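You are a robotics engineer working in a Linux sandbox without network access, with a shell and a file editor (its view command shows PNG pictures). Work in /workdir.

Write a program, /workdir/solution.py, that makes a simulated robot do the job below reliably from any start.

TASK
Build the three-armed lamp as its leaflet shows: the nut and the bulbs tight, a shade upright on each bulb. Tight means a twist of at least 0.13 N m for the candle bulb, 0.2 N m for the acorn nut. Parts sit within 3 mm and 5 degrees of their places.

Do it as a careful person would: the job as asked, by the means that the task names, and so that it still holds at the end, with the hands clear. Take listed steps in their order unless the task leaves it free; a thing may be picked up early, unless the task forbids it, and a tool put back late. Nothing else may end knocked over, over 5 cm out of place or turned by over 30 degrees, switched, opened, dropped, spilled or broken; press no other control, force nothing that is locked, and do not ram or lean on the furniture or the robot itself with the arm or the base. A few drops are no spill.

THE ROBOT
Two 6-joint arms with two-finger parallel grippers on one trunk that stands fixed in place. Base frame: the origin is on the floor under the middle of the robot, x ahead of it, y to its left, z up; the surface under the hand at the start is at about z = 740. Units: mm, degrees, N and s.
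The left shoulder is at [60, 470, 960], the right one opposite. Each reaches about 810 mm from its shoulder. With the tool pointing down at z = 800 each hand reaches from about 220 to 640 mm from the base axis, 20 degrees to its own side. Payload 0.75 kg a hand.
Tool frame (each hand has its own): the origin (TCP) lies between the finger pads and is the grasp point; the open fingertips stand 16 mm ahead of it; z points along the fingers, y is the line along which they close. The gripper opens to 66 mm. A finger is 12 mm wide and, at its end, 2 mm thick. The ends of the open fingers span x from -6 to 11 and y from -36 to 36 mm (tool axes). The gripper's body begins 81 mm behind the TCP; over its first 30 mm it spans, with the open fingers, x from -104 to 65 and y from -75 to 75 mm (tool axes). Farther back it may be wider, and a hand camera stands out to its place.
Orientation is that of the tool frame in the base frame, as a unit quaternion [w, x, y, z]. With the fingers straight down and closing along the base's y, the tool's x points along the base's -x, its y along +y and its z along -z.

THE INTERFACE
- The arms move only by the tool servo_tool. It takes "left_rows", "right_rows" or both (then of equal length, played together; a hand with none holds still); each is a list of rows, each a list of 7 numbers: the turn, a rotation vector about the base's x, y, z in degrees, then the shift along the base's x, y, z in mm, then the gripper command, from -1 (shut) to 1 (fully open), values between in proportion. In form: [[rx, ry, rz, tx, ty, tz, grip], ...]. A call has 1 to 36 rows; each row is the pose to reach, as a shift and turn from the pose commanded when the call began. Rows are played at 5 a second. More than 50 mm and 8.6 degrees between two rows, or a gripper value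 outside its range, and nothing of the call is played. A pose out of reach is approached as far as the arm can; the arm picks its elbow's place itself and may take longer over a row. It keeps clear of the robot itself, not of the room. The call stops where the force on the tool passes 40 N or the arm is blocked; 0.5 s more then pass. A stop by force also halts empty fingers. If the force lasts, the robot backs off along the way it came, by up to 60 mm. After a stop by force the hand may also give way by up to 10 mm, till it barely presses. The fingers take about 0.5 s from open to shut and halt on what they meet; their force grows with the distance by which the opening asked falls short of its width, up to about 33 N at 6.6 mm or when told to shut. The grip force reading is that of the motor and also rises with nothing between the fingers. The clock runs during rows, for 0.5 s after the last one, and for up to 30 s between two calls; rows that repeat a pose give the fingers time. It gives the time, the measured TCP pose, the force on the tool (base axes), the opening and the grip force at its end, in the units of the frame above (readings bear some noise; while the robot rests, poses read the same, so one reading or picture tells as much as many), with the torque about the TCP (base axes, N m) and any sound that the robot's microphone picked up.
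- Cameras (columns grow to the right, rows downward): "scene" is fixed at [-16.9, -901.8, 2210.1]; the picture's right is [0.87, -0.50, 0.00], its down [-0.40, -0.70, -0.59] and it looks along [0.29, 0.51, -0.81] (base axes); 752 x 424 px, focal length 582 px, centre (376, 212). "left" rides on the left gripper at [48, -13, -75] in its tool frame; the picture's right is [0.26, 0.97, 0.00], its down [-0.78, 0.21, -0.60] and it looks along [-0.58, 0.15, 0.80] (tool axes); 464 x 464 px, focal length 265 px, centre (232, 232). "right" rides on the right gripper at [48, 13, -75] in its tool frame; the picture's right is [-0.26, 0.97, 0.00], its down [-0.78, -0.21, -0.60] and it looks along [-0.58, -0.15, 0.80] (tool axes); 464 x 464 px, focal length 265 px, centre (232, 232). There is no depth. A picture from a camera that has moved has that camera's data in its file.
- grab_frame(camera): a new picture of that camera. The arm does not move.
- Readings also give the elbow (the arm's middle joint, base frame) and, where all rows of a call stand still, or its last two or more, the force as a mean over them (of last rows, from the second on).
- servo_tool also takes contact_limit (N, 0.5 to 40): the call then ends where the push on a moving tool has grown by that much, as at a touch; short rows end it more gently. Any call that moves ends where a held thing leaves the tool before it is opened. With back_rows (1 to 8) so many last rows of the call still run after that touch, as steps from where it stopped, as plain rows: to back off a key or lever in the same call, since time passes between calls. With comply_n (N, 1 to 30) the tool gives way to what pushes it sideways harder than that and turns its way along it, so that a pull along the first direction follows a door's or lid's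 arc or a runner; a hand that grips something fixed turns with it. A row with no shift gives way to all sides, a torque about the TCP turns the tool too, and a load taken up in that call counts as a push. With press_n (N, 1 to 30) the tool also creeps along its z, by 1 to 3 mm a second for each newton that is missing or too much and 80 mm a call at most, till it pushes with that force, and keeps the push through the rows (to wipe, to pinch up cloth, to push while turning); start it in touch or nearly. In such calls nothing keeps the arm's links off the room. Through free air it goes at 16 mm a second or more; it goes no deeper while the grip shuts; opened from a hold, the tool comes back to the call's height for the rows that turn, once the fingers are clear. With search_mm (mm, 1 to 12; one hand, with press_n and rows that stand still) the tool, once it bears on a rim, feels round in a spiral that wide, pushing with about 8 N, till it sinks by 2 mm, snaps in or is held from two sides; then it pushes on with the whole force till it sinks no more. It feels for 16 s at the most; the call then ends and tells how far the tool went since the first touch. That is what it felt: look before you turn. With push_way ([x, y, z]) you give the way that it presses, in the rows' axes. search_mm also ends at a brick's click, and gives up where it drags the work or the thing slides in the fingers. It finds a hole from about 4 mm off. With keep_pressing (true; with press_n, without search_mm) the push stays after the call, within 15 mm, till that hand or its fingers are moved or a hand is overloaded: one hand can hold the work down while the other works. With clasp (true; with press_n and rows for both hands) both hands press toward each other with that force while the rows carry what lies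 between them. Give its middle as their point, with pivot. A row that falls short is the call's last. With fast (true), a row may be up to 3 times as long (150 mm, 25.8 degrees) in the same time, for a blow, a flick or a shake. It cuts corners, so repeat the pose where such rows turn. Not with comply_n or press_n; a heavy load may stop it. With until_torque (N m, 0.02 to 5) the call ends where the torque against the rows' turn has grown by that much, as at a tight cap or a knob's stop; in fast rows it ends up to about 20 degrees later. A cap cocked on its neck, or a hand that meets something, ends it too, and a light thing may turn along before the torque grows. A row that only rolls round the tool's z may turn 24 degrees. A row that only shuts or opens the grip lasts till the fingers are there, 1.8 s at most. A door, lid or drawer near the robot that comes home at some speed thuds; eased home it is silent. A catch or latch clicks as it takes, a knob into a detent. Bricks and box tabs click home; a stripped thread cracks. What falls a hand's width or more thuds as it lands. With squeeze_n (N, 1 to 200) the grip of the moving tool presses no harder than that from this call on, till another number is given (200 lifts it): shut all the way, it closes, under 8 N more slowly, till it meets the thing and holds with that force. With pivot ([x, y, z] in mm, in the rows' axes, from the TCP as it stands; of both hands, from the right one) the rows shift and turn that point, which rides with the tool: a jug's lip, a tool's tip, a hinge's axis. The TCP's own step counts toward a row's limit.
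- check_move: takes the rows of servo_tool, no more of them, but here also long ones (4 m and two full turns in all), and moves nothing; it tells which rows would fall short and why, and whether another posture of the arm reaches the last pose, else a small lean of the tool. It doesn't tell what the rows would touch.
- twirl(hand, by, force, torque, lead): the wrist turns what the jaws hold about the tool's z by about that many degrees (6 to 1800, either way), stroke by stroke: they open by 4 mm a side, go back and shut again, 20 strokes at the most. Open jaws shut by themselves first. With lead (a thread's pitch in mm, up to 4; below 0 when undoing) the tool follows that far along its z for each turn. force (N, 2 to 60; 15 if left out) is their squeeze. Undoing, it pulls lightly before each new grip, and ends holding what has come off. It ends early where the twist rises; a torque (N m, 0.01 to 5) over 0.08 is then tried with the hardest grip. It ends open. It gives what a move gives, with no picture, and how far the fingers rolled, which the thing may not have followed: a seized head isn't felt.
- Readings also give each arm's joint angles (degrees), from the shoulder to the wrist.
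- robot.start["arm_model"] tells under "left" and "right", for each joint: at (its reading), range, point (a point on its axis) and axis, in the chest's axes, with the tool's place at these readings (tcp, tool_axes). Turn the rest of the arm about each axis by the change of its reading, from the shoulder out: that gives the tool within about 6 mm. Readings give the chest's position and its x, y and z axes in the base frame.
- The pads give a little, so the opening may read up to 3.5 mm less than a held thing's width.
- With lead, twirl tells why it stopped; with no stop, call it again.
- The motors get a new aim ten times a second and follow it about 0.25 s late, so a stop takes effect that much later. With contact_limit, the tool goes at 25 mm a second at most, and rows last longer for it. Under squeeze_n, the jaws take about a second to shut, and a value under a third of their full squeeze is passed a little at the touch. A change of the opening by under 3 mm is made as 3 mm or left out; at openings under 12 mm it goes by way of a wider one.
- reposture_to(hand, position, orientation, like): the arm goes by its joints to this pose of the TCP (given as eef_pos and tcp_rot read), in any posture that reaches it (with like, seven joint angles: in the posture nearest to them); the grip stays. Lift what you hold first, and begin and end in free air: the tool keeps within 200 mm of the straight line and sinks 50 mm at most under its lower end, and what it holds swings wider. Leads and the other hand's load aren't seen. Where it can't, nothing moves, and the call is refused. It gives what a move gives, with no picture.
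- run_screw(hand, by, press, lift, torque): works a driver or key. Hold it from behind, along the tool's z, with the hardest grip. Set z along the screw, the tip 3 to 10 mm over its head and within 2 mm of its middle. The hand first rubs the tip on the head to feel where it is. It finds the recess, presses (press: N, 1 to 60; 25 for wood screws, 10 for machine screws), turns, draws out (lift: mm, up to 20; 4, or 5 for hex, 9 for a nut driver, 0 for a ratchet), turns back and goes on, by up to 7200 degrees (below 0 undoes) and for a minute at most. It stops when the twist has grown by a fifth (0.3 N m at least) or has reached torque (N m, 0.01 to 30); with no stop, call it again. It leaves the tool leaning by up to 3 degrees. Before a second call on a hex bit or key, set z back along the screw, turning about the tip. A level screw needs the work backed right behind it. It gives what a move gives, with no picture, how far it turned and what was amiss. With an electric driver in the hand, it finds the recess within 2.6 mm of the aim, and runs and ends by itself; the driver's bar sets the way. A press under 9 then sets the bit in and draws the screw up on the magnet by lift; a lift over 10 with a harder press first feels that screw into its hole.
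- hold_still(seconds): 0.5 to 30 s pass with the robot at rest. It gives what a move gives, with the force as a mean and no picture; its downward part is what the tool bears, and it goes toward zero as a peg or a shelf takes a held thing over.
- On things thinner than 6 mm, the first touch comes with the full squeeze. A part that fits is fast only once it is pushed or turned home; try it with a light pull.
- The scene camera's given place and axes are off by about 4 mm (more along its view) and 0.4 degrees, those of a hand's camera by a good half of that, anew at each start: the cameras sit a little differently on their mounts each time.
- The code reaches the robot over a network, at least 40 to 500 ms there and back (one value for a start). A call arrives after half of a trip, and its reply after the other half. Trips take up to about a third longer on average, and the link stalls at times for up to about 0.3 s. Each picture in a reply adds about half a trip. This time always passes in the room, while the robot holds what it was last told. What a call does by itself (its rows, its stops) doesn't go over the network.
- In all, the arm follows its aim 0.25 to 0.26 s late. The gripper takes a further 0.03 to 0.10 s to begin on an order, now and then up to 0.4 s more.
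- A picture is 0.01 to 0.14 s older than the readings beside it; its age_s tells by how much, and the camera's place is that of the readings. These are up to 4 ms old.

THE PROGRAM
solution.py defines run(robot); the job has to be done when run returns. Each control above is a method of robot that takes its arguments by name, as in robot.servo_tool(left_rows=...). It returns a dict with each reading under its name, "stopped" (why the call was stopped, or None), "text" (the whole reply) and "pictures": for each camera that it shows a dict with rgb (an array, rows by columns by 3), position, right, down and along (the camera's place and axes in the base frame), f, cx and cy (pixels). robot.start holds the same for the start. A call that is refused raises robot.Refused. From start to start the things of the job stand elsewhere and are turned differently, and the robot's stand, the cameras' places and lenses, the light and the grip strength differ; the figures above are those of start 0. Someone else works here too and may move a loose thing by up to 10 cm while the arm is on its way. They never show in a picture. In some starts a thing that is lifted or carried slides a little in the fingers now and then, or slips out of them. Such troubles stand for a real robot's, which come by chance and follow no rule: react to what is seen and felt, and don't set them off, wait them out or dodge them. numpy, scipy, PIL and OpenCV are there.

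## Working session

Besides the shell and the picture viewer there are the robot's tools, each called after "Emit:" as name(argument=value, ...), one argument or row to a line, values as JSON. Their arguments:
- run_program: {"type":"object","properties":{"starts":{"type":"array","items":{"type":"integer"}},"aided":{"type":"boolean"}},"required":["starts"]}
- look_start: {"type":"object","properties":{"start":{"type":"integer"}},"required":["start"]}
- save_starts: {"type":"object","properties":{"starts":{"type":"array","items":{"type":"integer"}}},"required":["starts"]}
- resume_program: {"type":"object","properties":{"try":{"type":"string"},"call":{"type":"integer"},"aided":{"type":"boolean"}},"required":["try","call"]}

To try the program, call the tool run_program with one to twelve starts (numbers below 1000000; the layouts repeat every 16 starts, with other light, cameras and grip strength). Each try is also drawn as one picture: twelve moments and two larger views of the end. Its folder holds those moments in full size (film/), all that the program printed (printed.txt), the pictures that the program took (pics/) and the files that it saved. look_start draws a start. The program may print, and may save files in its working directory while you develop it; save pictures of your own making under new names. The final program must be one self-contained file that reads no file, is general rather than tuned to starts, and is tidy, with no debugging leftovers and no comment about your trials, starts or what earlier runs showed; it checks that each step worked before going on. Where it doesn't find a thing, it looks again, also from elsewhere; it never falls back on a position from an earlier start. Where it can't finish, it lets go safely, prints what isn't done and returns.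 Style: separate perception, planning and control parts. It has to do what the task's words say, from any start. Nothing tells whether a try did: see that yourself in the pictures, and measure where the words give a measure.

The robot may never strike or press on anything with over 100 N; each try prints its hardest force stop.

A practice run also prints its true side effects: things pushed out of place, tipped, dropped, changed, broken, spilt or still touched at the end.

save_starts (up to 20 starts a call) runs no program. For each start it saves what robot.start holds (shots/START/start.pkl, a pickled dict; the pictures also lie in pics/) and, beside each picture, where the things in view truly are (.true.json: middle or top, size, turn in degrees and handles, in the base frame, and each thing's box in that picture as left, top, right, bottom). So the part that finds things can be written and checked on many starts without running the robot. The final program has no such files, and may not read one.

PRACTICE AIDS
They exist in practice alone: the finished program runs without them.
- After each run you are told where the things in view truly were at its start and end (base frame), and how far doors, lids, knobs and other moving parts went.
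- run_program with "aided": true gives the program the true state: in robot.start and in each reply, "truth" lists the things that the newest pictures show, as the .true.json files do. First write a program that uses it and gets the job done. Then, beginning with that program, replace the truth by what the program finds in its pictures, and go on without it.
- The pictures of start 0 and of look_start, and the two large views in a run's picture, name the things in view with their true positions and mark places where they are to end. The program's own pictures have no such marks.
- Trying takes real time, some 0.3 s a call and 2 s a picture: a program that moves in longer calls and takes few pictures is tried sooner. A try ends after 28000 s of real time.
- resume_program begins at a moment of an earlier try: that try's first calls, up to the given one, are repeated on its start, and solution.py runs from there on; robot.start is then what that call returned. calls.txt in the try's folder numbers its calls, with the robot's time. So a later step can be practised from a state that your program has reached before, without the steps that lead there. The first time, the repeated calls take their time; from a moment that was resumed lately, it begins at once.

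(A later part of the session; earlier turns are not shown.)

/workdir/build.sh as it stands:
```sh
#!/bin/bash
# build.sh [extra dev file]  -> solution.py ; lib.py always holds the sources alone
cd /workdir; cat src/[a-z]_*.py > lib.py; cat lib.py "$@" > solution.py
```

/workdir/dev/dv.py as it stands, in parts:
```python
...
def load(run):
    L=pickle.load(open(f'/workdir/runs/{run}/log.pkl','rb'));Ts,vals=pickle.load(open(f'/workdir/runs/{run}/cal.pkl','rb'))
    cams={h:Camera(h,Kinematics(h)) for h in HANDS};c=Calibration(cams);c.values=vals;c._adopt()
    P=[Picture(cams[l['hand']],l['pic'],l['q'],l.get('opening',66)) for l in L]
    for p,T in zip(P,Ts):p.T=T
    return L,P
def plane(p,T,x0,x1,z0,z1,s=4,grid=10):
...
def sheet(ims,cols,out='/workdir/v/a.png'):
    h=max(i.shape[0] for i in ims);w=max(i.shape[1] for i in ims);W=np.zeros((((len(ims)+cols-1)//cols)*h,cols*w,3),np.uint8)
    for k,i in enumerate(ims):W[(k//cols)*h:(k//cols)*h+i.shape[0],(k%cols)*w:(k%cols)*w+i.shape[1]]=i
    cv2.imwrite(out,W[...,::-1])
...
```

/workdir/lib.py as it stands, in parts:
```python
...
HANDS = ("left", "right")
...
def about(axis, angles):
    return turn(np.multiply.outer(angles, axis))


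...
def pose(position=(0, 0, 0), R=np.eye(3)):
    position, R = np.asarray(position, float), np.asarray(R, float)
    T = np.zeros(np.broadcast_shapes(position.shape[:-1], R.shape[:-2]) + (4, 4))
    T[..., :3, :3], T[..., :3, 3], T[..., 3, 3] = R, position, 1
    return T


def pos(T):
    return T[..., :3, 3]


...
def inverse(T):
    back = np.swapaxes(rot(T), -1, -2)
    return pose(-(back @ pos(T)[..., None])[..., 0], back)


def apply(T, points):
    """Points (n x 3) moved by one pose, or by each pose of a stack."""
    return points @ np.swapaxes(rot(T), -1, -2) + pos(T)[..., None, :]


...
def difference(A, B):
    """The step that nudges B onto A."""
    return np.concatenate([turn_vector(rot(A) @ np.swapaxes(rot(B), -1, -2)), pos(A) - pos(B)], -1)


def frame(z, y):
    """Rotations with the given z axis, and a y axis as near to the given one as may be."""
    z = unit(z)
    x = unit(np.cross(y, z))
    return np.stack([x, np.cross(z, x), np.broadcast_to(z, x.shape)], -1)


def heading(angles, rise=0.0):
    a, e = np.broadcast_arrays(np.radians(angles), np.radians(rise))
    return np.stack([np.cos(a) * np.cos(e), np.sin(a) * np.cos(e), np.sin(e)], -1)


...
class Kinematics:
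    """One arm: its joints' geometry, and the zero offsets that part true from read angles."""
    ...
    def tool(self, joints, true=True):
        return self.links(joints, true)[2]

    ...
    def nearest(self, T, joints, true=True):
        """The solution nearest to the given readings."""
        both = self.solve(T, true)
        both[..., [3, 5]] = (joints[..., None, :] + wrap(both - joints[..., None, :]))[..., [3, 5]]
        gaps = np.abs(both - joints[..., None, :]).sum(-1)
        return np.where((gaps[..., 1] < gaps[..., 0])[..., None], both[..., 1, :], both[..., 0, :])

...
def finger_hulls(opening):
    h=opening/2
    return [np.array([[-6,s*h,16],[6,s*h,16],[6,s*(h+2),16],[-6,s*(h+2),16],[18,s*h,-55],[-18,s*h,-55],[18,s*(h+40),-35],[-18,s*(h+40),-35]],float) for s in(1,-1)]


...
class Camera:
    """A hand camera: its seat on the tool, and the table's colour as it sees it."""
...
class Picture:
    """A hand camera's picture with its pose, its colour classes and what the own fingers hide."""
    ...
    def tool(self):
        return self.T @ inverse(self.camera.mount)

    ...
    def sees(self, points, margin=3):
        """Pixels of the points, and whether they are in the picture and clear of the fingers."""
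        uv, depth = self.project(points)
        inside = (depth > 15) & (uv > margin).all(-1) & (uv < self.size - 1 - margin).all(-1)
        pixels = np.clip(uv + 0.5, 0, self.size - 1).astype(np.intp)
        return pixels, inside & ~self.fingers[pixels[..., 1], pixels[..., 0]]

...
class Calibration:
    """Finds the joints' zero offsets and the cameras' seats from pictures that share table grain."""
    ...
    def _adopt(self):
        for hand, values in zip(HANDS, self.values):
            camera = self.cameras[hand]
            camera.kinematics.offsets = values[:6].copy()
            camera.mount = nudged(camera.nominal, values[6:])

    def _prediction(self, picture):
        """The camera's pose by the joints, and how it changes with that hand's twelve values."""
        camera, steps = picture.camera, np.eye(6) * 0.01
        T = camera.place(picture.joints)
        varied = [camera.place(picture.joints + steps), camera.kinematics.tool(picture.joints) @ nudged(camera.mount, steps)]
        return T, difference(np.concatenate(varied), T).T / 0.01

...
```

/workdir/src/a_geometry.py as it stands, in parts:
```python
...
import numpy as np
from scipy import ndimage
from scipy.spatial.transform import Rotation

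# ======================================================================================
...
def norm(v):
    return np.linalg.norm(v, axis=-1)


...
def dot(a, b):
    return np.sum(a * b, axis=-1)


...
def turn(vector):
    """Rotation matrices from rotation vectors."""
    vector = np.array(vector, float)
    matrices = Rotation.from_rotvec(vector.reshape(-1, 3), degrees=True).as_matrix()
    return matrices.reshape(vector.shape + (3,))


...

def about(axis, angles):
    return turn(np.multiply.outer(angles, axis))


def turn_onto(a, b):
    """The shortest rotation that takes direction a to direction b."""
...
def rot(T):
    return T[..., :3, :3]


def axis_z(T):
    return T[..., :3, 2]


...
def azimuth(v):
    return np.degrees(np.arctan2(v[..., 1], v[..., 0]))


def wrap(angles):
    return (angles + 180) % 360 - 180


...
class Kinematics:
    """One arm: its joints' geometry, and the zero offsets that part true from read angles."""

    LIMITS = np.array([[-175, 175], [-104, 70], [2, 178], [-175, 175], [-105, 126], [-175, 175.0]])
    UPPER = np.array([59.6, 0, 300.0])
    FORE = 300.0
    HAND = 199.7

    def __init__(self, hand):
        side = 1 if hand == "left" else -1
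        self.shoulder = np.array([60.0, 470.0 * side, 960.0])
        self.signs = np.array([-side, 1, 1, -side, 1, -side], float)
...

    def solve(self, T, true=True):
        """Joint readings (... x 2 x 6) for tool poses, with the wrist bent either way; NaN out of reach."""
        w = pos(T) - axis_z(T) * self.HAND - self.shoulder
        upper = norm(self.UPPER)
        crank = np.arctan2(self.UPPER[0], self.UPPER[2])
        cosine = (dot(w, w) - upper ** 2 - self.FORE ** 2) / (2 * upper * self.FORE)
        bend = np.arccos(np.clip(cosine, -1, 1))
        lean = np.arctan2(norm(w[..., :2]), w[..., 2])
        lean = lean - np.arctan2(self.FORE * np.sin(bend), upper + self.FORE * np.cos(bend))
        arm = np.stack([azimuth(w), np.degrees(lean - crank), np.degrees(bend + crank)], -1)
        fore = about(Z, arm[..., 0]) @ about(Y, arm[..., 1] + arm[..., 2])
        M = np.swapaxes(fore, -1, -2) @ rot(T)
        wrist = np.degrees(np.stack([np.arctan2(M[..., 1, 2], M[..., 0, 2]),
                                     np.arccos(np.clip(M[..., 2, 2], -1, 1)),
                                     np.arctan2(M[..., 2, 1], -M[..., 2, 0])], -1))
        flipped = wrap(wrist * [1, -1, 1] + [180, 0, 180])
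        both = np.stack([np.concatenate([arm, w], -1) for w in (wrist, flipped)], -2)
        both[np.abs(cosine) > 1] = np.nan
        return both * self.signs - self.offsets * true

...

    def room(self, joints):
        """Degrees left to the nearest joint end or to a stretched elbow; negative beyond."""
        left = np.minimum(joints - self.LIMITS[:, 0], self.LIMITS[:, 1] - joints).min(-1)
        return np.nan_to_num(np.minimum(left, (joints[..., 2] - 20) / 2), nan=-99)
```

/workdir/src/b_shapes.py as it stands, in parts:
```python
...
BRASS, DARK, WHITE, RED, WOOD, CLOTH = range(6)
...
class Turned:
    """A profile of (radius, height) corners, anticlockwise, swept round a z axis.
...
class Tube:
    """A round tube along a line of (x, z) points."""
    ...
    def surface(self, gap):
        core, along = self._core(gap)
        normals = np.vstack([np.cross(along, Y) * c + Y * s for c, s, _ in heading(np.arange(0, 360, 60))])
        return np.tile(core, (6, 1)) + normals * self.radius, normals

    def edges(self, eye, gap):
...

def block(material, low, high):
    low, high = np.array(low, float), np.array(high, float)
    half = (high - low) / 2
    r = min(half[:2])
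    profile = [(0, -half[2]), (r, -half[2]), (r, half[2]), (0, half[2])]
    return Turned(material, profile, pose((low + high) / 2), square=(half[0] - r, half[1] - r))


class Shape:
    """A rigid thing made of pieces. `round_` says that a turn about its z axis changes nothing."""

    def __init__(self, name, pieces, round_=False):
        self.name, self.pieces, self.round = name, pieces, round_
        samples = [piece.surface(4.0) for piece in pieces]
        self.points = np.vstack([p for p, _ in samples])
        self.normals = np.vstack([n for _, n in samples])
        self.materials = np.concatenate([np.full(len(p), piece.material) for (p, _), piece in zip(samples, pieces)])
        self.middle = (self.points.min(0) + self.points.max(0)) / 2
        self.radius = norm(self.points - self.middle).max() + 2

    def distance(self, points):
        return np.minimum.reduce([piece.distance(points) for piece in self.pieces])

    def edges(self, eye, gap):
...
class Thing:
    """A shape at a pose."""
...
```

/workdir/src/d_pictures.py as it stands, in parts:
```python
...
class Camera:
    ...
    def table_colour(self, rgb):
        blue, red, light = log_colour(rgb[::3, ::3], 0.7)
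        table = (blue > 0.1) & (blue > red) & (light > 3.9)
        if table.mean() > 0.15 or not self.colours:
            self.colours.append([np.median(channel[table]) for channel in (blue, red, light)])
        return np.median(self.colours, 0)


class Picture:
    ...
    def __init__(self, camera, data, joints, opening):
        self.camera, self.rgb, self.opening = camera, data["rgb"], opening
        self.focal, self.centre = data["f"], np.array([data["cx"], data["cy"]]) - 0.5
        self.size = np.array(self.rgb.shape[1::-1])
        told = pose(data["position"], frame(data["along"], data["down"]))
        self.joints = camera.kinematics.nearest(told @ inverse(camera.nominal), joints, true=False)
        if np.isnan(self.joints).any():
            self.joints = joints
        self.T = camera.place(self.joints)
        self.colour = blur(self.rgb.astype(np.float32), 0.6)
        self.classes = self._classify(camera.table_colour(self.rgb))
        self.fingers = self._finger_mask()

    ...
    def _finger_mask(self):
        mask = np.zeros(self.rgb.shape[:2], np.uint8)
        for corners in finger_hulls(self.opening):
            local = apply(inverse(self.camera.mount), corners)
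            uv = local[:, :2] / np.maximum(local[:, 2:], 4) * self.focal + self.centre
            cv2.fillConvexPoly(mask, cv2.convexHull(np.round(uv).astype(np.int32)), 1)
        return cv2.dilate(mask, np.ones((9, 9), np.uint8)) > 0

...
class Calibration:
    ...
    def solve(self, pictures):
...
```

View /workdir/v/a.png

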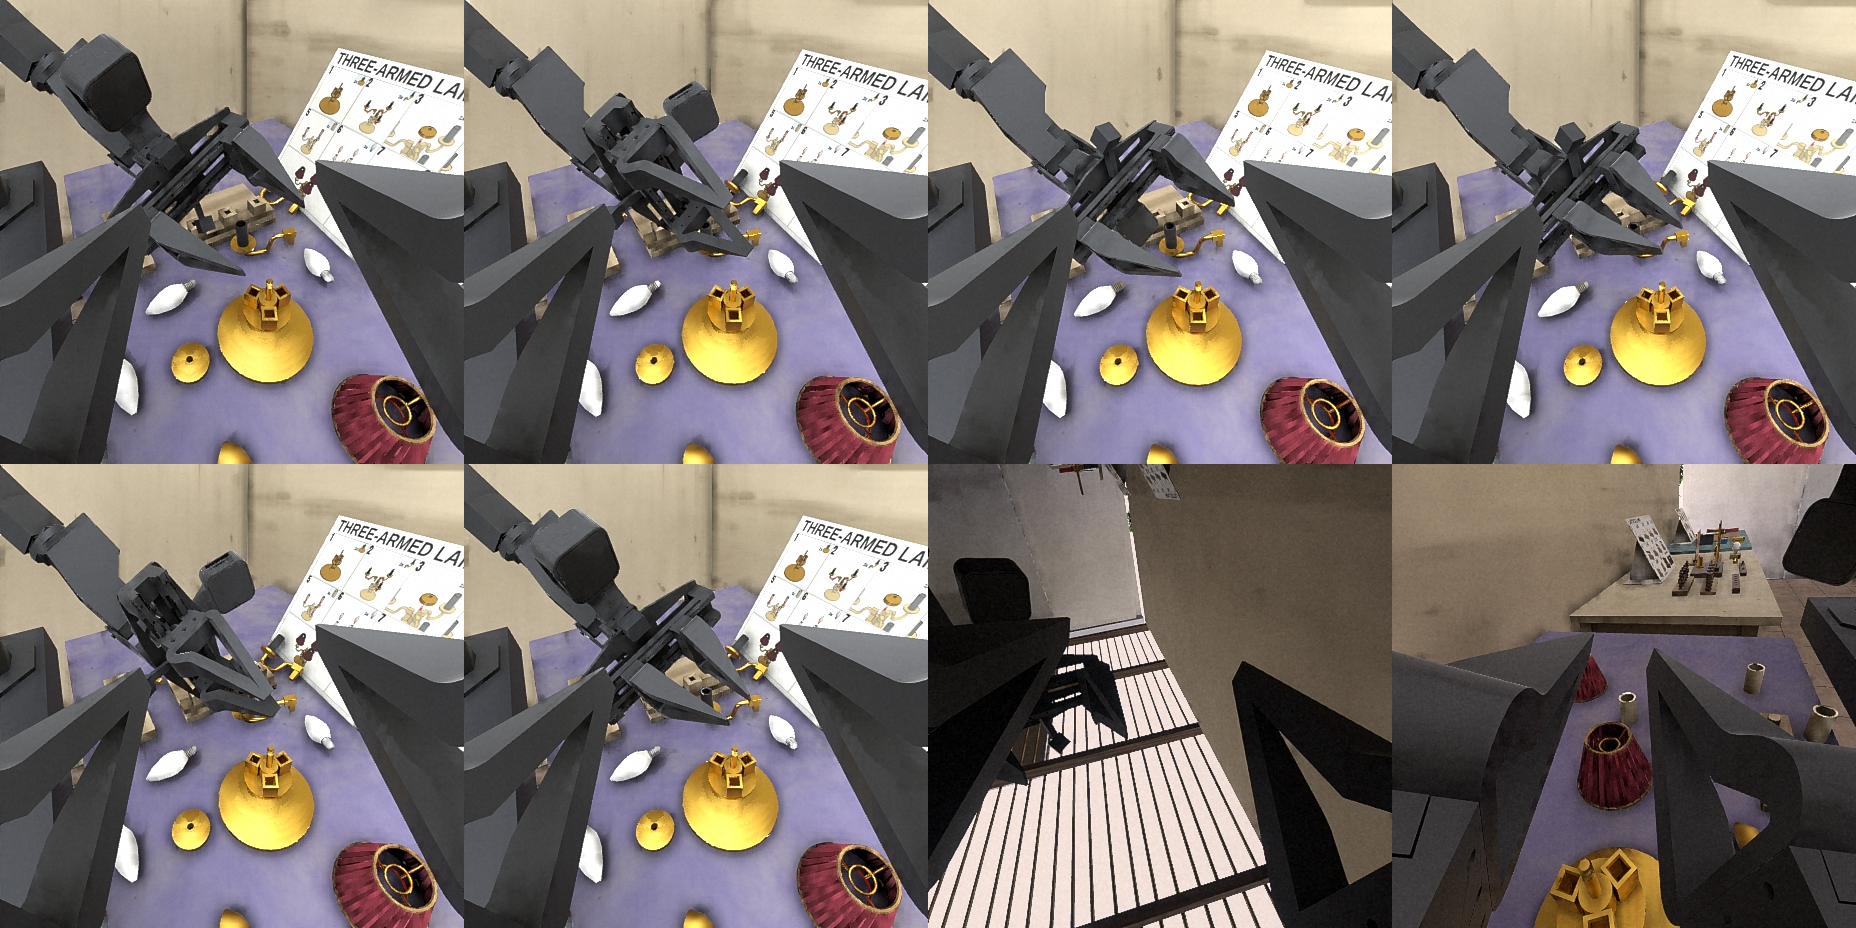

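```bash
cd /workdir; cat > dev/grip1.py <<'E'
from dev.dv import *
log,pics=pickle.load(open('runs/005_start4/log.pkl','rb'))
_,vals=pickle.load(open('runs/004_start4/cal.pkl','rb'))
cams={h:Camera(h,Kinematics(h)) for h in HANDS};c=Calibration(cams);c.values=vals;c._adopt()
looks=[l for l in log if l['tag']=='look'];shows=[l for l in log if l['tag']=='show'][1:]
P=[];G=[];O=[]
for p,l,s in zip(pics,looks,shows):
    P.append(Picture(cams['right'],p[0],l['q'],66));K=cams['left'].kinematics;q=K.nearest(p[2],s['q'],true=False);G.append(K.tool(q));O.append(Picture(cams['left'],p[1],q,p[3]))
if __name__=='__main__':
  for p,g in zip(P,G):print(apply(inverse(g),pos(p.T)[None]))
  XZ=pose();YZ=pose(R=about(Z,90))
  bright=lambda im:(255*(im/255.)**0.6).astype(np.uint8)
  for p in P:p.rgb=bright(p.rgb)
  ims=[plane(P[0],G[0]@YZ,-90,90,-210,30,3.5),plane(P[2],G[2]@YZ,-90,90,-210,30,3.5),plane(P[1],G[1]@XZ,-115,70,-210,30,3.5)]
  sheet(ims,3)
E
python -m dev.grip1
```

```text
[[-158.61  -52.92  100.71]]
[[  61.5  -159.03  100.  ]]
[[172.84  60.16  89.47]]
[[172.36  60.9   89.83]]
[[  56.66 -158.8    99.49]]
[[-164.01  -51.32   99.1 ]]
numpy/_core/fromnumeric.py:3860: RuntimeWarning: Mean of empty slice.
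  return _methods._mean(a, axis=axis, dtype=dtype,
numpy/_core/_methods.py:144: RuntimeWarning: invalid value encountered in divide
  ret = ret.dtype.type(ret / rcount)
```

View /workdir/v/a.png

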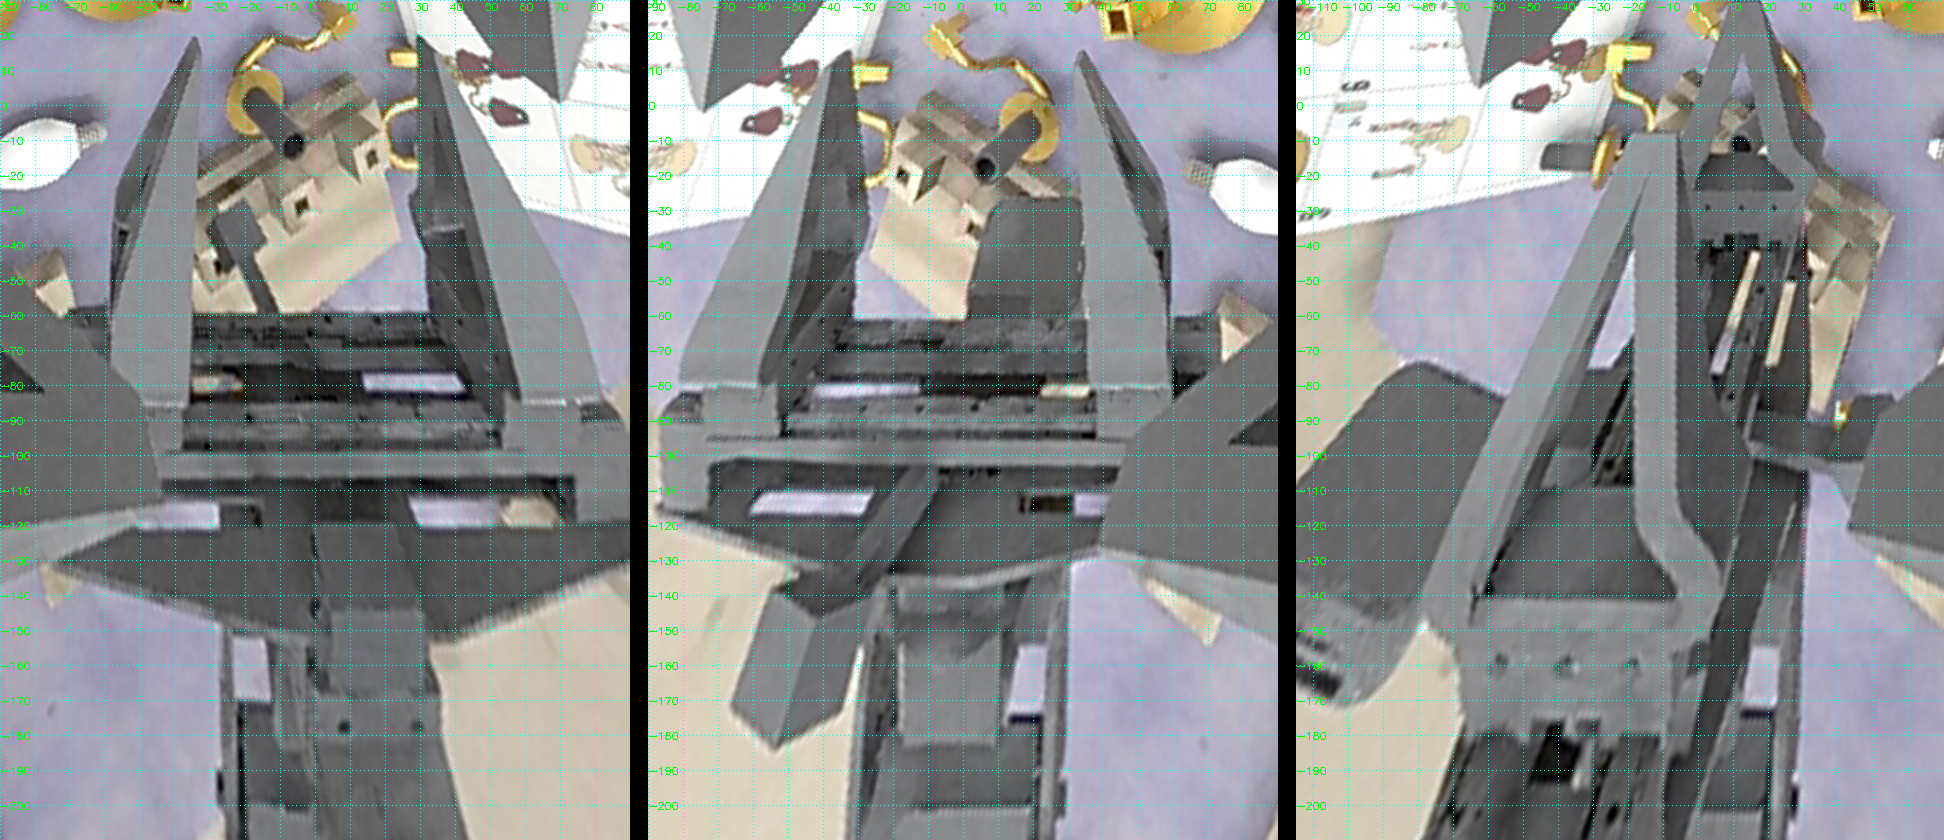

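```bash
cd /workdir; cat > dev/grip2.py <<'E'
from dev.grip1 import *
bright=lambda im:(255*(im/255.)**0.6).astype(np.uint8)
for p in P+O:p.rgb=bright(p.rgb)
ims=[plane(P[1],G[1]@pose([0,33,0]),-40,40,-95,25,6),plane(P[1],G[1]@pose([0,-33,0]),-40,40,-95,25,6),plane(P[4],G[4]@pose([0,-11.5,0]),-40,40,-95,25,6)]
ims+= [plane(P[2],G[2]@pose([0,33,0]),-40,40,-95,25,6)]
sheet(ims,4)
E
python -m dev.grip2 2>/dev/null
```

```text
(no output)
```

View /workdir/v/a.png

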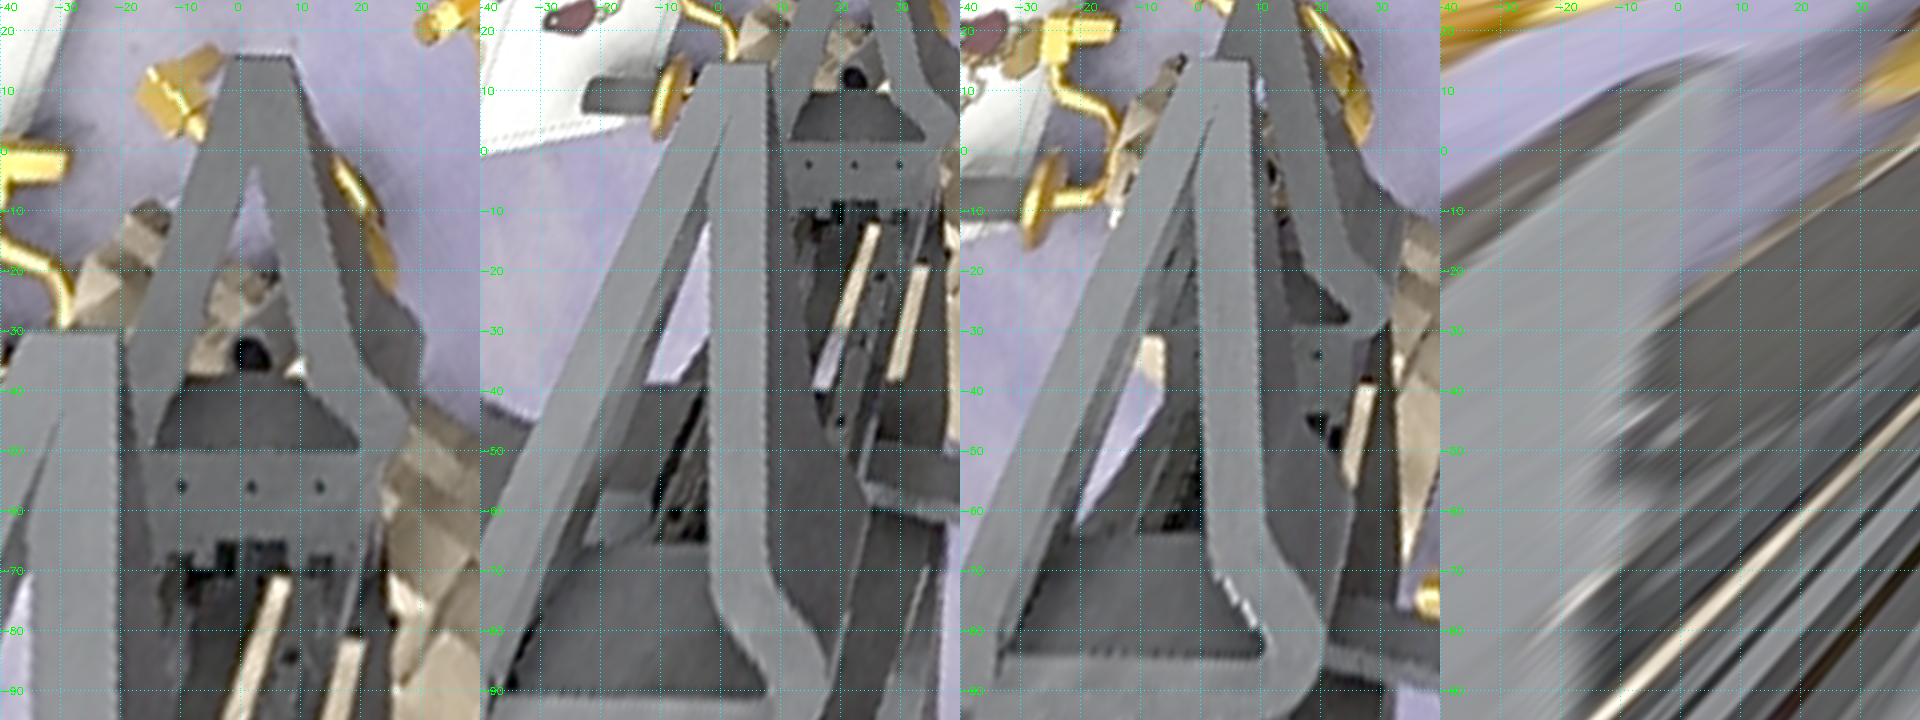

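```bash
cd /workdir
python - <<'E'
s=open('src/a_geometry.py').read()
s=s.replace("from scipy import ndimage\n","from scipy import ndimage\nfrom scipy.spatial import ConvexHull\n")
a=s.index("    def solve(self, T, true=True):");b=s.index("    def room(self, joints):")
s=s[:a]+'''    def solve(self, T, true=True):
        """Joint readings for tool poses, with the wrist bent forward; NaN out of reach."""
        w = pos(T) - axis_z(T) * self.HAND - self.shoulder
        upper = norm(self.UPPER)
        crank = np.arctan2(self.UPPER[0], self.UPPER[2])
        cosine = (dot(w, w) - upper ** 2 - self.FORE ** 2) / (2 * upper * self.FORE)
        bend = np.arccos(np.clip(cosine, -1, 1))
        lean = np.arctan2(norm(w[..., :2]), w[..., 2])
        lean = lean - np.arctan2(self.FORE * np.sin(bend), upper + self.FORE * np.cos(bend))
        arm = np.stack([azimuth(w), np.degrees(lean - crank), np.degrees(bend + crank)], -1)
        fore = about(Z, arm[..., 0]) @ about(Y, arm[..., 1] + arm[..., 2])
        M = np.swapaxes(fore, -1, -2) @ rot(T)
        wrist = np.degrees(np.stack([np.arctan2(M[..., 1, 2], M[..., 0, 2]),
                                     np.arccos(np.clip(M[..., 2, 2], -1, 1)),
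                                     np.arctan2(M[..., 2, 1], -M[..., 2, 0])], -1))
        joints = wrap(np.concatenate([arm, wrist], -1) * self.signs - self.offsets * true)
        return np.where(np.abs(cosine)[..., None] > 1, np.nan, joints)

'''+s[b:]
s=s.replace("[-175, 175], [-105, 126], [-175, 175.0]])","[-175, 175], [10, 126], [-175, 175.0]])")
s=s.replace('''def about(axis, angles):
    return turn(np.multiply.outer(angles, axis))''','''def about(axis, angles):
    """Rotations by these angles about one unit axis."""
    a = np.radians(angles)[..., None, None]
    cross = np.cross(np.eye(3), axis)
    return np.eye(3) + np.sin(a) * cross + (1 - np.cos(a)) * (cross @ cross)''')
open('src/a_geometry.py','w').write(s)

s=open('src/b_shapes.py').read()
s=s.replace('''def block(material, low, high):''','''class Hull:
    """The convex hull of some corners."""

    def __init__(self, material, corners):
        self.material, self.hull = material, ConvexHull(np.array(corners, float))
        self.planes = np.unique(self.hull.equations.round(6), axis=0)

    def distance(self, points):
        return (points @ self.planes[:, :3].T + self.planes[:, 3]).max(-1)

    def surface(self, gap):
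        points, normals = [], []
        for corners, plane in zip(self.hull.points[self.hull.simplices], self.hull.equations):
            n = int(norm(corners - np.roll(corners, 1, 0)).max() / gap) + 1
            points.append(np.array([(i, j, n - i - j) for i in range(n + 1) for j in range(n + 1 - i)]) @ corners / n)
            normals.append(np.tile(plane[:3], (len(points[-1]), 1)))
        return np.vstack(points), np.vstack(normals)


def box(material, xs, ys, zs):
    return Hull(material, list(itertools.product(xs, ys, zs)))


def thinned(points, gap):
    """Indices of points, taken farthest first, such that no point is farther than `gap` from them."""
    chosen, distances = [], norm(points - points.mean(0)) + 1e3
    while distances.max() > gap:
        chosen.append(distances.argmax())
        distances = np.minimum(distances, norm(points - points[chosen[-1]]))
    return np.array(chosen)


def block(material, low, high):''')
s=s.replace('''    def __init__(self, name, pieces, round_=False):
        self.name, self.pieces, self.round = name, pieces, round_
        samples = [piece.surface(4.0) for piece in pieces]''','''    def __init__(self, name, pieces, round_=False, gap=7.0):
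        self.name, self.pieces, self.round = name, pieces, round_
        samples = [piece.surface(gap / 2) for piece in pieces]''')
s=s.replace('''        self.middle = (self.points.min(0) + self.points.max(0)) / 2
        self.radius = norm(self.points - self.middle).max() + 2
''','''        self.middle = (self.points.min(0) + self.points.max(0)) / 2
        self.radius = norm(self.points - self.middle).max() + 2
        outer = np.nonzero(self.distance(self.points + self.normals) > 0)[0]
        kept = outer[thinned(self.points[outer], gap)]
        self.points, self.normals, self.materials = self.points[kept], self.normals[kept], self.materials[kept]
''')
open('src/b_shapes.py','w').write(s)

s=open('src/d_pictures.py').read()
s=s.replace("camera.kinematics.nearest(told @ inverse(camera.nominal), joints, true=False)","camera.kinematics.solve(told @ inverse(camera.nominal), true=False)")
s=s.replace('''        for corners in finger_hulls(self.opening):
            local = apply(inverse(self.camera.mount), corners)''','''        for finger in fingers(pose(), self.opening):
            local = apply(inverse(self.camera.mount) @ finger.T, finger.shape.pieces[0].hull.points)''')
s=s.replace("        if table.mean() > 0.15 or not self.colours:","        if table.mean() > 0.15 or table.any() and not self.colours:")
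open('src/d_pictures.py','w').write(s)
E
cat > src/c_parts.py <<'E'


# ======================================================================================
# The lamp's parts, the fixtures on the table, and the robot's own shape
# ======================================================================================

SOCKETS = pose(R=about(Z, [0, 120, 240])) @ pose([20, 0, 94.7])
HOLDER = pose([90, 0, 8.1])

COLUMN = Shape("column", [
    Turned(BRASS, [(0, 0), (69.5, 0), (69.5, 6.7), (45.8, 12), (24.9, 17.5), (19, 22), (11.15, 34.2), (16.1, 46.5),
                   (15.6, 50.4), (11, 58.9), (30.9, 67.8), (30.9, 70.75), (10.95, 70.75), (10.95, 94.7), (3.9, 94.7),
                   (3.9, 132), (0, 132)]),
    *(Turned(BRASS, [(0, -24), (9.04, -24), (9.04, 0), (6.26, 0), (5.3, -2), (5.3, -22), (0, -22)], socket, (0, 0))
      for socket in SOCKETS)])

ARM = Shape("arm", [
    Turned(BRASS, [(0, -20.4), (4.3, -20.4), (5.05, -19.5), (5.05, 0), (0, 0)], square=(0, 0)),
    block(BRASS, [-6.55, -6.56, 0], [15.5, 6.56, 13.7]),
    Tube(BRASS, [(15.5, 6.9), (28.2, 6.9), (35.4, 2.2), (43.2, -18.8), (51.8, -26.5), (81.2, -26.7), (90.2, -16.5),
                 (90, 1.7)], 4.23),
    Turned(BRASS, [(0, -6.4), (5, -6.4), (23, -2.5), (23, 0), (0, 0)], HOLDER),
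    Turned(DARK, [(0, 0), (10.34, 0), (10.34, 48), (7.2, 48), (7.2, 30), (0, 30)], HOLDER)], gap=5.0)

COVER = Shape("cover", [
    Turned(BRASS, [(4.46, 0), (25.8, 0), (25.8, 9.1), (17.5, 12.5), (6.2, 15.9), (4.46, 15.9), (4.46, 0)])], True, 5.0)

NUT = Shape("nut", [
    Turned(BRASS, [(0, 14), (4.33, 14), (4.33, 0), (10.6, 0), (12.3, 4), (12.2, 17.9), (8.4, 27), (1.75, 35.85),
                   (0, 35.85)])], True, 4.0)

SLEEVE = Shape("sleeve", [Turned(WHITE, [(10.73, 0), (14, 0), (14, 47.8), (10.73, 47.8), (10.73, 0)])], True, 5.0)

BULB = Shape("bulb", [
    Turned(WHITE, [(0, 0), (3.6, 0), (6.7, 3), (6.7, 16.7), (10.9, 22), (15.6, 31), (17.67, 42), (16.66, 53),
                   (12.7, 68), (6.5, 82), (2.8, 87.7), (0, 89)])], True, 5.0)

SHADE = Shape("shade", [
    Turned(RED, [(48, 3.5), (51, 3.5), (29, 71.5), (26, 71.5)]),
    Turned(WOOD, [(48.5, 0), (51.7, 0), (51.7, 3.5), (48.5, 3.5)]),
    Turned(WOOD, [(25.3, 71.5), (29, 71.5), (29, 75), (25.3, 75)])], True, 8.0)

FINGER_CORNERS = np.array([(x, y, z) for z, xs, ys in [(16, (-2.5, 8.5), (0, 2.5)), (-47, (-22, 29), (0, 17)),
                                                      (-68, (-20, 25), (0, 22))] for x in xs for y in ys], float)
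FINGERS = [Shape("finger", [Hull(DARK, FINGER_CORNERS * [1, side, 1])], gap=7.0) for side in (1, -1)]
PALM = Shape("palm", [
    box(DARK, (-22, 26), (-75, 75), (-68, -128)), box(DARK, (-32, 26), (-28, 28), (-128, -200)),
    box(DARK, (-110, -60), (-22, 22), (-92, -140)), box(DARK, (-70, -22), (-14, 14), (-110, -152)),
    box(DARK, (26, 66), (-27, 27), (-73, -108))], gap=13.0)
LINK = Shape("link", [Tube(DARK, [(0, 0), (0, 300)], 36)], gap=30.0)
TRUNK = Shape("trunk", [box(DARK, (-200, 150), (-620, 620), (500, 840))], gap=200.0)


def fingers(tool, opening):
    return [Thing(shape, tool @ pose(Y * side * opening / 2)) for shape, side in zip(FINGERS, (1, -1))]
E
./build.sh; python - <<'E'
import time;t=time.time()
from dev.dv import *
print(time.time()-t)
for s in (COLUMN,ARM,COVER,NUT,SLEEVE,BULB,SHADE,*FINGERS,PALM,LINK):print(s.name,len(s.points),s.middle,s.radius)
print(about(Z,30)-turn([0,0,30]))
K=Kinematics('left');q=np.array([20,10,80,30,60,-100.]);print(K.solve(K.tool(q)))
E
```

```text
1.063375473022461
column 565 [ 0.01  0.   66.  ] 96.70734242074634
arm 236 [53.23  0.   12.59] 68.50943046753001
cover 120 [0.02 0.   7.95] 28.698816303055256
nut 111 [ 0.   -0.   17.93] 22.312647537925724
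sleeve 119 [ 0.03  0.   23.9 ] 28.922060351291236
bulb 166 [ 0.    0.   44.17] 46.21165711664741
shade 193 [ 0.02  0.   37.5 ] 64.87258151563584
finger 105 [  3.5  11.  -26. ] 51.36851223198852
finger 105 [  3.5 -11.  -26. ] 51.36851223198852
palm 250 [ -22.    0. -134.] 112.83771921146699
link 24 [  0.   0. 150.] 148.97703902310727
[[0. 0. 0.]
 [0. 0. 0.]
 [0. 0. 0.]]
[  20.   10.   80.   30.   60. -100.]
```

```bash
cd /workdir; python - <<'E'
s=open('src/b_shapes.py').read()
s=s.replace('''        return np.tile(core, (6, 1)) + normals * self.radius, normals
''','''        core = np.vstack([np.tile(core, (6, 1)), np.insert(self.line[[0, -1]], 1, 0, axis=1)])
        normals = np.vstack([normals, -along[0], along[-1]])
        return core + normals * self.radius, normals
''')
open('src/b_shapes.py','w').write(s)
E
./build.sh; cat > dev/survey_opt.py <<'E'
from dev.dv import *
rng=np.random.default_rng(int(sys.argv[1]));NV=8
K=Kinematics('left');cam=Camera('left',K)
HP=np.vstack([PALM.points]+[apply(f.T,f.shape.points) for f in fingers(pose(),66)])
N=60000
C=rng.uniform([230,40,990],[680,600,1110],(N,3));look=heading(rng.uniform(0,360,N),-90+rng.uniform(0,45,N));roll=heading(rng.uniform(0,360,N))
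T=pose(C,frame(look,roll))@inverse(cam.nominal);q=K.solve(T)
ok=(K.room(q)>10)&(abs(q[:,3])<75);T,q,C,look=T[ok],q[ok],C[ok],look[ok]
W=apply(T,HP[::3]);ok=(W[...,2].min(1)>940)&(W[...,1].min(1)>35)&((W[...,0]-0.35*(W[...,2]-740)).max(1)<600)&(W[...,0].min(1)>170)
T,q,C,look=T[ok][:3000],q[ok][:3000],C[ok][:3000],look[ok][:3000];print(len(q))
gx,gy=np.meshgrid(np.arange(200,800,30),np.arange(-615,620,30),indexing='ij');G=np.stack([gx,gy,0*gx+770],-1).reshape(-1,3).astype(float)
pic=Picture(cam,dict(rgb=np.full((464,464,3),(100,100,160),np.uint8),f=265,cx=232,cy=232,position=pos(T[0]@cam.nominal),along=Z,down=Y),q[0],66)
I=[];V=[]
for t in T:
    pic.T=t@cam.nominal;s=pic.sees(G,12)[1];r=G-pos(pic.T);d=norm(r);u=r/d[:,None];w=s*(300/np.maximum(d,280))**3*(u[:,2]<-0.45)
    I.append((w[:,None,None]*(np.eye(3)-u[:,:,None]*u[:,None])).astype(np.float32));V.append(w)
I=np.array(I);V=np.array(V);M=np.diag([1,-1,1.]).astype(np.float32)
mir=lambda A:(M@A@M).reshape(*gx.shape,3,3)[:,::-1].reshape(-1,3,3)
Jc=[]
cal=Calibration({'left':cam})
for a in q:
    pic.joints=a;J=cal._prediction(pic)[1]/Calibration.PLAY[:,None];Jc.append(J.T@J)
Jc=np.array(Jc)
def value(idx):
    A=I[idx].sum(0);A=A+mir(A);e=np.linalg.eigvalsh(A)[:,0];v=V[idx].sum(0);v=v+v.reshape(gx.shape)[:,::-1].ravel()
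    cov=np.mean(np.log(np.minimum(e,0.5)+0.02)+np.log(np.minimum(v,4)+0.1))
    travel=np.abs(np.diff(np.vstack([[40,10,82,0,88,40],q[idx]]),axis=0)).max(1).sum()
    return cov+0.02*np.linalg.slogdet(Jc[idx].sum(0)+np.diag(Calibration.PRIOR**-2.))[1]-0.0005*travel
idx=rng.integers(len(q),size=NV);best=value(idx)
for it in range(9000):
    n=idx.copy();k=rng.integers(NV)
    if it%5==0:j=rng.integers(NV);n[[j,k]]=n[[k,j]]
    else:n[k]=rng.integers(len(q))
    v=value(n)
    if v>best:best,idx=v,n
print(best);print(np.round(q[idx]).astype(int).tolist());print(C[idx].round(),look[idx])
v=V[idx].sum(0).reshape(gx.shape);v=v+v[:,::-1];print(np.round(v[::2,20::2],1))
E
python -m dev.survey_opt 1 > /tmp/s1 & python -m dev.survey_opt 2 > /tmp/s2; wait; cat /tmp/s1 /tmp/s2
```

```text
3000
0.9468793511914899
[[35, 15, 83, 35, 81, 14], [42, 5, 99, 14, 68, 74], [38, 33, 63, -23, 49, 156], [5, 42, 47, 31, 77, 157], [-19, 32, 58, 27, 81, 147], [-29, 32, 76, 67, 86, 45], [40, -18, 120, -19, 90, -47], [8, -26, 138, -21, 69, -84]]
[[ 328.  164. 1104.]
 [ 305.  149. 1072.]
 [ 564.  103. 1082.]
 [ 675.  349. 1058.]
 [ 626.  594. 1083.]
 [ 541.  589. 1088.]
 [ 250.  395. 1104.]
 [ 258.  529. 1042.]] [[ 0.33 -0.44 -0.84]
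 [ 0.34  0.24 -0.91]
 [ 0.28  0.37 -0.89]
 [-0.41 -0.36 -0.83]
 [-0.33 -0.37 -0.87]
 [ 0.34 -0.4  -0.85]
 [ 0.21 -0.23 -0.95]
 [ 0.11 -0.3  -0.95]]
[[1.3 1.3 0.7 1.9 2.  2.2 1.1 1.9 2.1 0.7 1.4]
 [1.4 1.4 2.2 2.7 2.2 2.4 2.  2.2 2.2 2.  1.5]
 [1.4 2.3 2.5 2.8 2.2 1.5 2.  2.2 2.4 2.1 1.5]
 [2.7 2.1 1.9 2.7 2.6 2.  2.4 2.1 1.3 1.9 1.8]
 [2.5 2.5 1.7 2.2 1.7 1.8 2.1 2.  1.7 1.7 1.6]
 [2.5 1.9 1.8 2.  1.5 2.  2.3 2.1 2.  1.9 1.7]
 [2.5 2.5 1.5 1.7 2.5 2.4 2.1 1.4 2.1 2.2 1.1]
 [2.7 2.8 2.3 2.1 2.4 2.6 1.5 1.8 1.7 1.9 1. ]
 [2.4 2.4 2.1 2.  2.3 2.4 2.5 1.4 1.6 1.7 1.7]
 [2.  1.6 1.8 1.8 1.8 2.2 2.3 1.2 1.3 1.4 0.6]]
3000
0.9353276952101238
[[9, 34, 71, 52, 59, 65], [13, 36, 70, 65, 78, 63], [32, -4, 106, 25, 77, 20], [-27, 2, 107, 8, 103, -33], [-3, -34, 146, -25, 38, -109], [71, 19, 93, -61, 87, -124], [37, 25, 93, -64, 90, -103], [-4, 36, 57, -4, 85, -111]]
[[ 590.  271. 1050.]
 [ 540.  219. 1069.]
 [ 272.  243. 1101.]
 [ 282.  582. 1078.]
 [ 291.  556. 1048.]
 [ 331.   94. 1087.]
 [ 491.  308. 1062.]
 [ 587.  570. 1033.]] [[ 0.24 -0.17 -0.96]
 [-0.07 -0.43 -0.9 ]
 [ 0.42 -0.24 -0.87]
 [ 0.2  -0.24 -0.95]
 [ 0.31 -0.31 -0.9 ]
 [ 0.25  0.59 -0.77]
 [-0.02  0.6  -0.8 ]
 [ 0.   -0.53 -0.85]]
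[[1.2 0.9 0.7 1.  1.6 1.9 1.4 1.6 1.2 1.2 1. ]
 [1.3 1.3 1.4 1.2 2.2 2.1 2.1 2.2 2.4 1.4 1.3]
 [1.4 1.4 1.  1.3 2.  1.8 1.7 2.4 2.6 2.7 0.5]
 [1.2 0.8 1.1 1.2 2.1 1.1 1.9 2.4 2.5 2.5 2.4]
 [1.3 1.3 2.3 1.7 1.8 1.4 2.5 2.3 2.2 3.1 3. ]
 [2.4 2.2 2.9 3.2 2.4 2.3 1.3 2.4 2.  3.1 2.9]
 [2.4 2.4 2.8 3.2 2.2 2.2 2.4 2.3 2.1 2.7 2.5]
 [1.8 1.9 2.6 2.9 3.1 2.3 2.2 3.2 2.5 2.4 2.2]
 [1.1 1.1 1.6 1.7 2.7 2.  2.3 1.9 2.1 1.9 1.9]
 [1.  1.  0.8 1.2 1.3 1.5 1.3 1.1 1.5 1.5 1.4]]
```

```bash
cd /workdir; cat > src/m_control.py <<'E'


# ======================================================================================
# Control: one arm
# ======================================================================================

class Mishap(Exception):
    """A step did not go as planned; the job looks again and retries."""


class Arm:
    """Moves one arm and keeps track of where it is, what it was told and what it holds."""

    FRICTION = np.array([0.55, 0.7, 0.55, 0.5, 0.35, 0.5])
    WIDEST_LAG = np.array([1.6, 3.0, 2.6, 3.5, 3.5, 2.0])
    OPEN = 66.0

    def __init__(self, robot, hand):
        self.robot, self.hand = robot, hand
        self.kinematics = Kinematics(hand)
        self.camera = Camera(hand, self.kinematics)
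        self.joints = self.opening = self.reply = self.load = None
        self.grip = 1.0
        self.read(robot.start)
        self.command, self.slack = self.joints.copy(), np.zeros(6)

    def read(self, reply):
        w, x, y, z = reply[self.hand + "_tcp_rot"]
        told = pose(reply[self.hand + "_eef_pos"], Rotation.from_quat([x, y, z, w]).as_matrix())
        coarse = np.delete(reply[self.hand + "_joint angles"], 2)
        fine = self.kinematics.solve(told, true=False)
        self.joints = fine if np.abs(fine - coarse).max() < 2 else coarse
        self.opening, self.reply = reply[self.hand + "_grip_width"], reply

    @property
    def tool(self):
        return self.kinematics.tool(self.joints)

    @property
    def carried(self):
        return Thing(self.load.shape, self.tool @ self.load.T)

    def rows(self, commands):
        told = self.kinematics.tool(np.vstack([self.command, commands]), true=False)
        return [[*map(float, step), self.grip] for step in difference(told[1:], told[0])]

    def account(self, command, reply):
        """Take in a reply: the new readings, and how much of the joints' friction is taken up."""
        before = self.joints
        self.read(reply)
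        if reply["stopped"] or "out of reach" in reply["text"]:
            self.command, self.slack = self.joints.copy(), np.zeros(6)
            return
        moved = self.joints - before
        slack = np.clip(self.slack + command - self.command - moved, -self.FRICTION, self.FRICTION)
        self.slack = np.where(np.abs(moved) > 0.25, np.sign(moved) * self.FRICTION, slack)
        self.command = command

    def play(self, commands, **options):
        """Send joint commands as rows; returns why the arm stopped early, if it did."""
        for k in range(0, len(commands), 36):
            piece = np.array(commands[k:k + 36])
            reply = self.robot.servo_tool(**{self.hand + "_rows": self.rows(piece)}, **options)
            self.account(piece[-1], reply)
            if reply["stopped"] or "out of reach" in reply["text"]:
                return reply["stopped"] or "out of reach"
        return None

    def paced(self, waypoints, pace=1.0):
        """Commands along joint waypoints, one for each row, easing in and out."""
        lines = [np.linspace(a, b, 41)[1:] for a, b in zip([self.command, *waypoints], waypoints)]
        dense = np.vstack([self.command, *lines])
        told = self.kinematics.tool(dense, true=False)
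        steps = difference(told[1:], told[:-1])
        cost = np.maximum.reduce([norm(steps[:, :3]) / 8.0, norm(steps[:, 3:]) / 42, np.abs(np.diff(dense, axis=0)).max(1) / 11])
        along = np.concatenate([[0], np.cumsum(cost / pace + 1e-9)])
        weights = np.concatenate([[0.5], np.ones(int(along[-1])), [0.6, 0.25]])
        marks = np.cumsum(weights) / weights.sum() * along[-1]
        return np.stack([np.interp(marks, along, joint) for joint in dense.T], 1)

    def follow(self, waypoints, pace=1.0):
        stopped = self.play(self.paced(waypoints, pace))
        if stopped:
            raise Mishap(f"the {self.hand} arm was stopped on its way: {stopped}")
        self.rest()

    def rest(self):
        """Wait until the arm has caught up with its command."""
        for _ in range(4):
            if (np.abs(self.command - self.joints) < self.WIDEST_LAG).all():
                return
            self.play([self.command])
        self.command = self.joints.copy()


def move_together(arms, goals):
    """Both arms go straight to their joint goals at the same time."""
    plans = [arm.paced([goal]) for arm, goal in zip(arms, goals)]
    count = max(map(len, plans)) + 1
    plans = [plan[np.minimum(np.arange(count), len(plan) - 1)] for plan in plans]
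    for k in range(0, count, 36):
        pieces = [plan[k:k + 36] for plan in plans]
        reply = arms[0].robot.servo_tool(**{arm.hand + "_rows": arm.rows(piece) for arm, piece in zip(arms, pieces)})
        for arm, piece in zip(arms, pieces):
            arm.account(piece[-1], reply)
        if reply["stopped"] or "out of reach" in reply["text"]:
            break
    for arm in arms:
        arm.rest()
E
cat > dev/e4.py <<'E'

import pickle,time
np.set_printoptions(precision=2,suppress=True,linewidth=170)
SURVEY=np.array([[35, 15, 83, 35, 81, 14], [42, 5, 99, 14, 68, 74], [38, 33, 63, -23, 49, 156], [5, 42, 47, 31, 77, 157], [-19, 32, 58, 27, 81, 147], [-29, 32, 76, 67, 86, 45], [40, -18, 120, -19, 90, -47], [8, -26, 138, -21, 69, -84]],float)
def run(robot):
    t0=time.time();arms=[Arm(robot,h) for h in HANDS];log=[]
    for q in SURVEY:
        move_together(arms,[q,q]);print(arms[0].reply['clock'],arms[0].joints-q,arms[1].joints-q,[l for l in arms[0].reply['text'].split('\n') if 'reach' in l])
        for a in arms:
            o=robot.grab_frame(camera=a.hand);log.append(dict(hand=a.hand,pic=o['pictures'][a.hand],q=a.joints,truth=o.get('truth')))
    o=robot.grab_frame(camera='scene')
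    pickle.dump(log,open('log.pkl','wb'));pickle.dump(o,open('scene.pkl','wb'))
    print('time',time.time()-t0)
E
sed -i 's/    print(.time.,time.time()-t0)/    probe(robot,arms[0]);print("time",time.time()-t0)/' dev/e4.py
cat >> dev/e4.py <<'E'
def probe(robot,a):
    if abs(robot.start['left_eef_pos'][0]-369.7)>1:return
    f=open('probe.txt','w');T0=a.kinematics.tool(a.command,False);DOWN=np.diag([-1.,1,-1])
    for y in(-60,0,120,250):
      for yaw in(0,90):
        for z in(765,850):
            R=about(Z,yaw-20)@DOWN;Ts=[pose([350,y,950],R)]+[pose([x,y,z],R) for x in range(350,60,-15)]
            o=robot.check_move(left_rows=[[*map(float,difference(T,T0)),1] for T in Ts]);print(y,yaw,z,o['text'][:700],file=f)
E
./build.sh dev/e4.py
```

```text
(no output)
```

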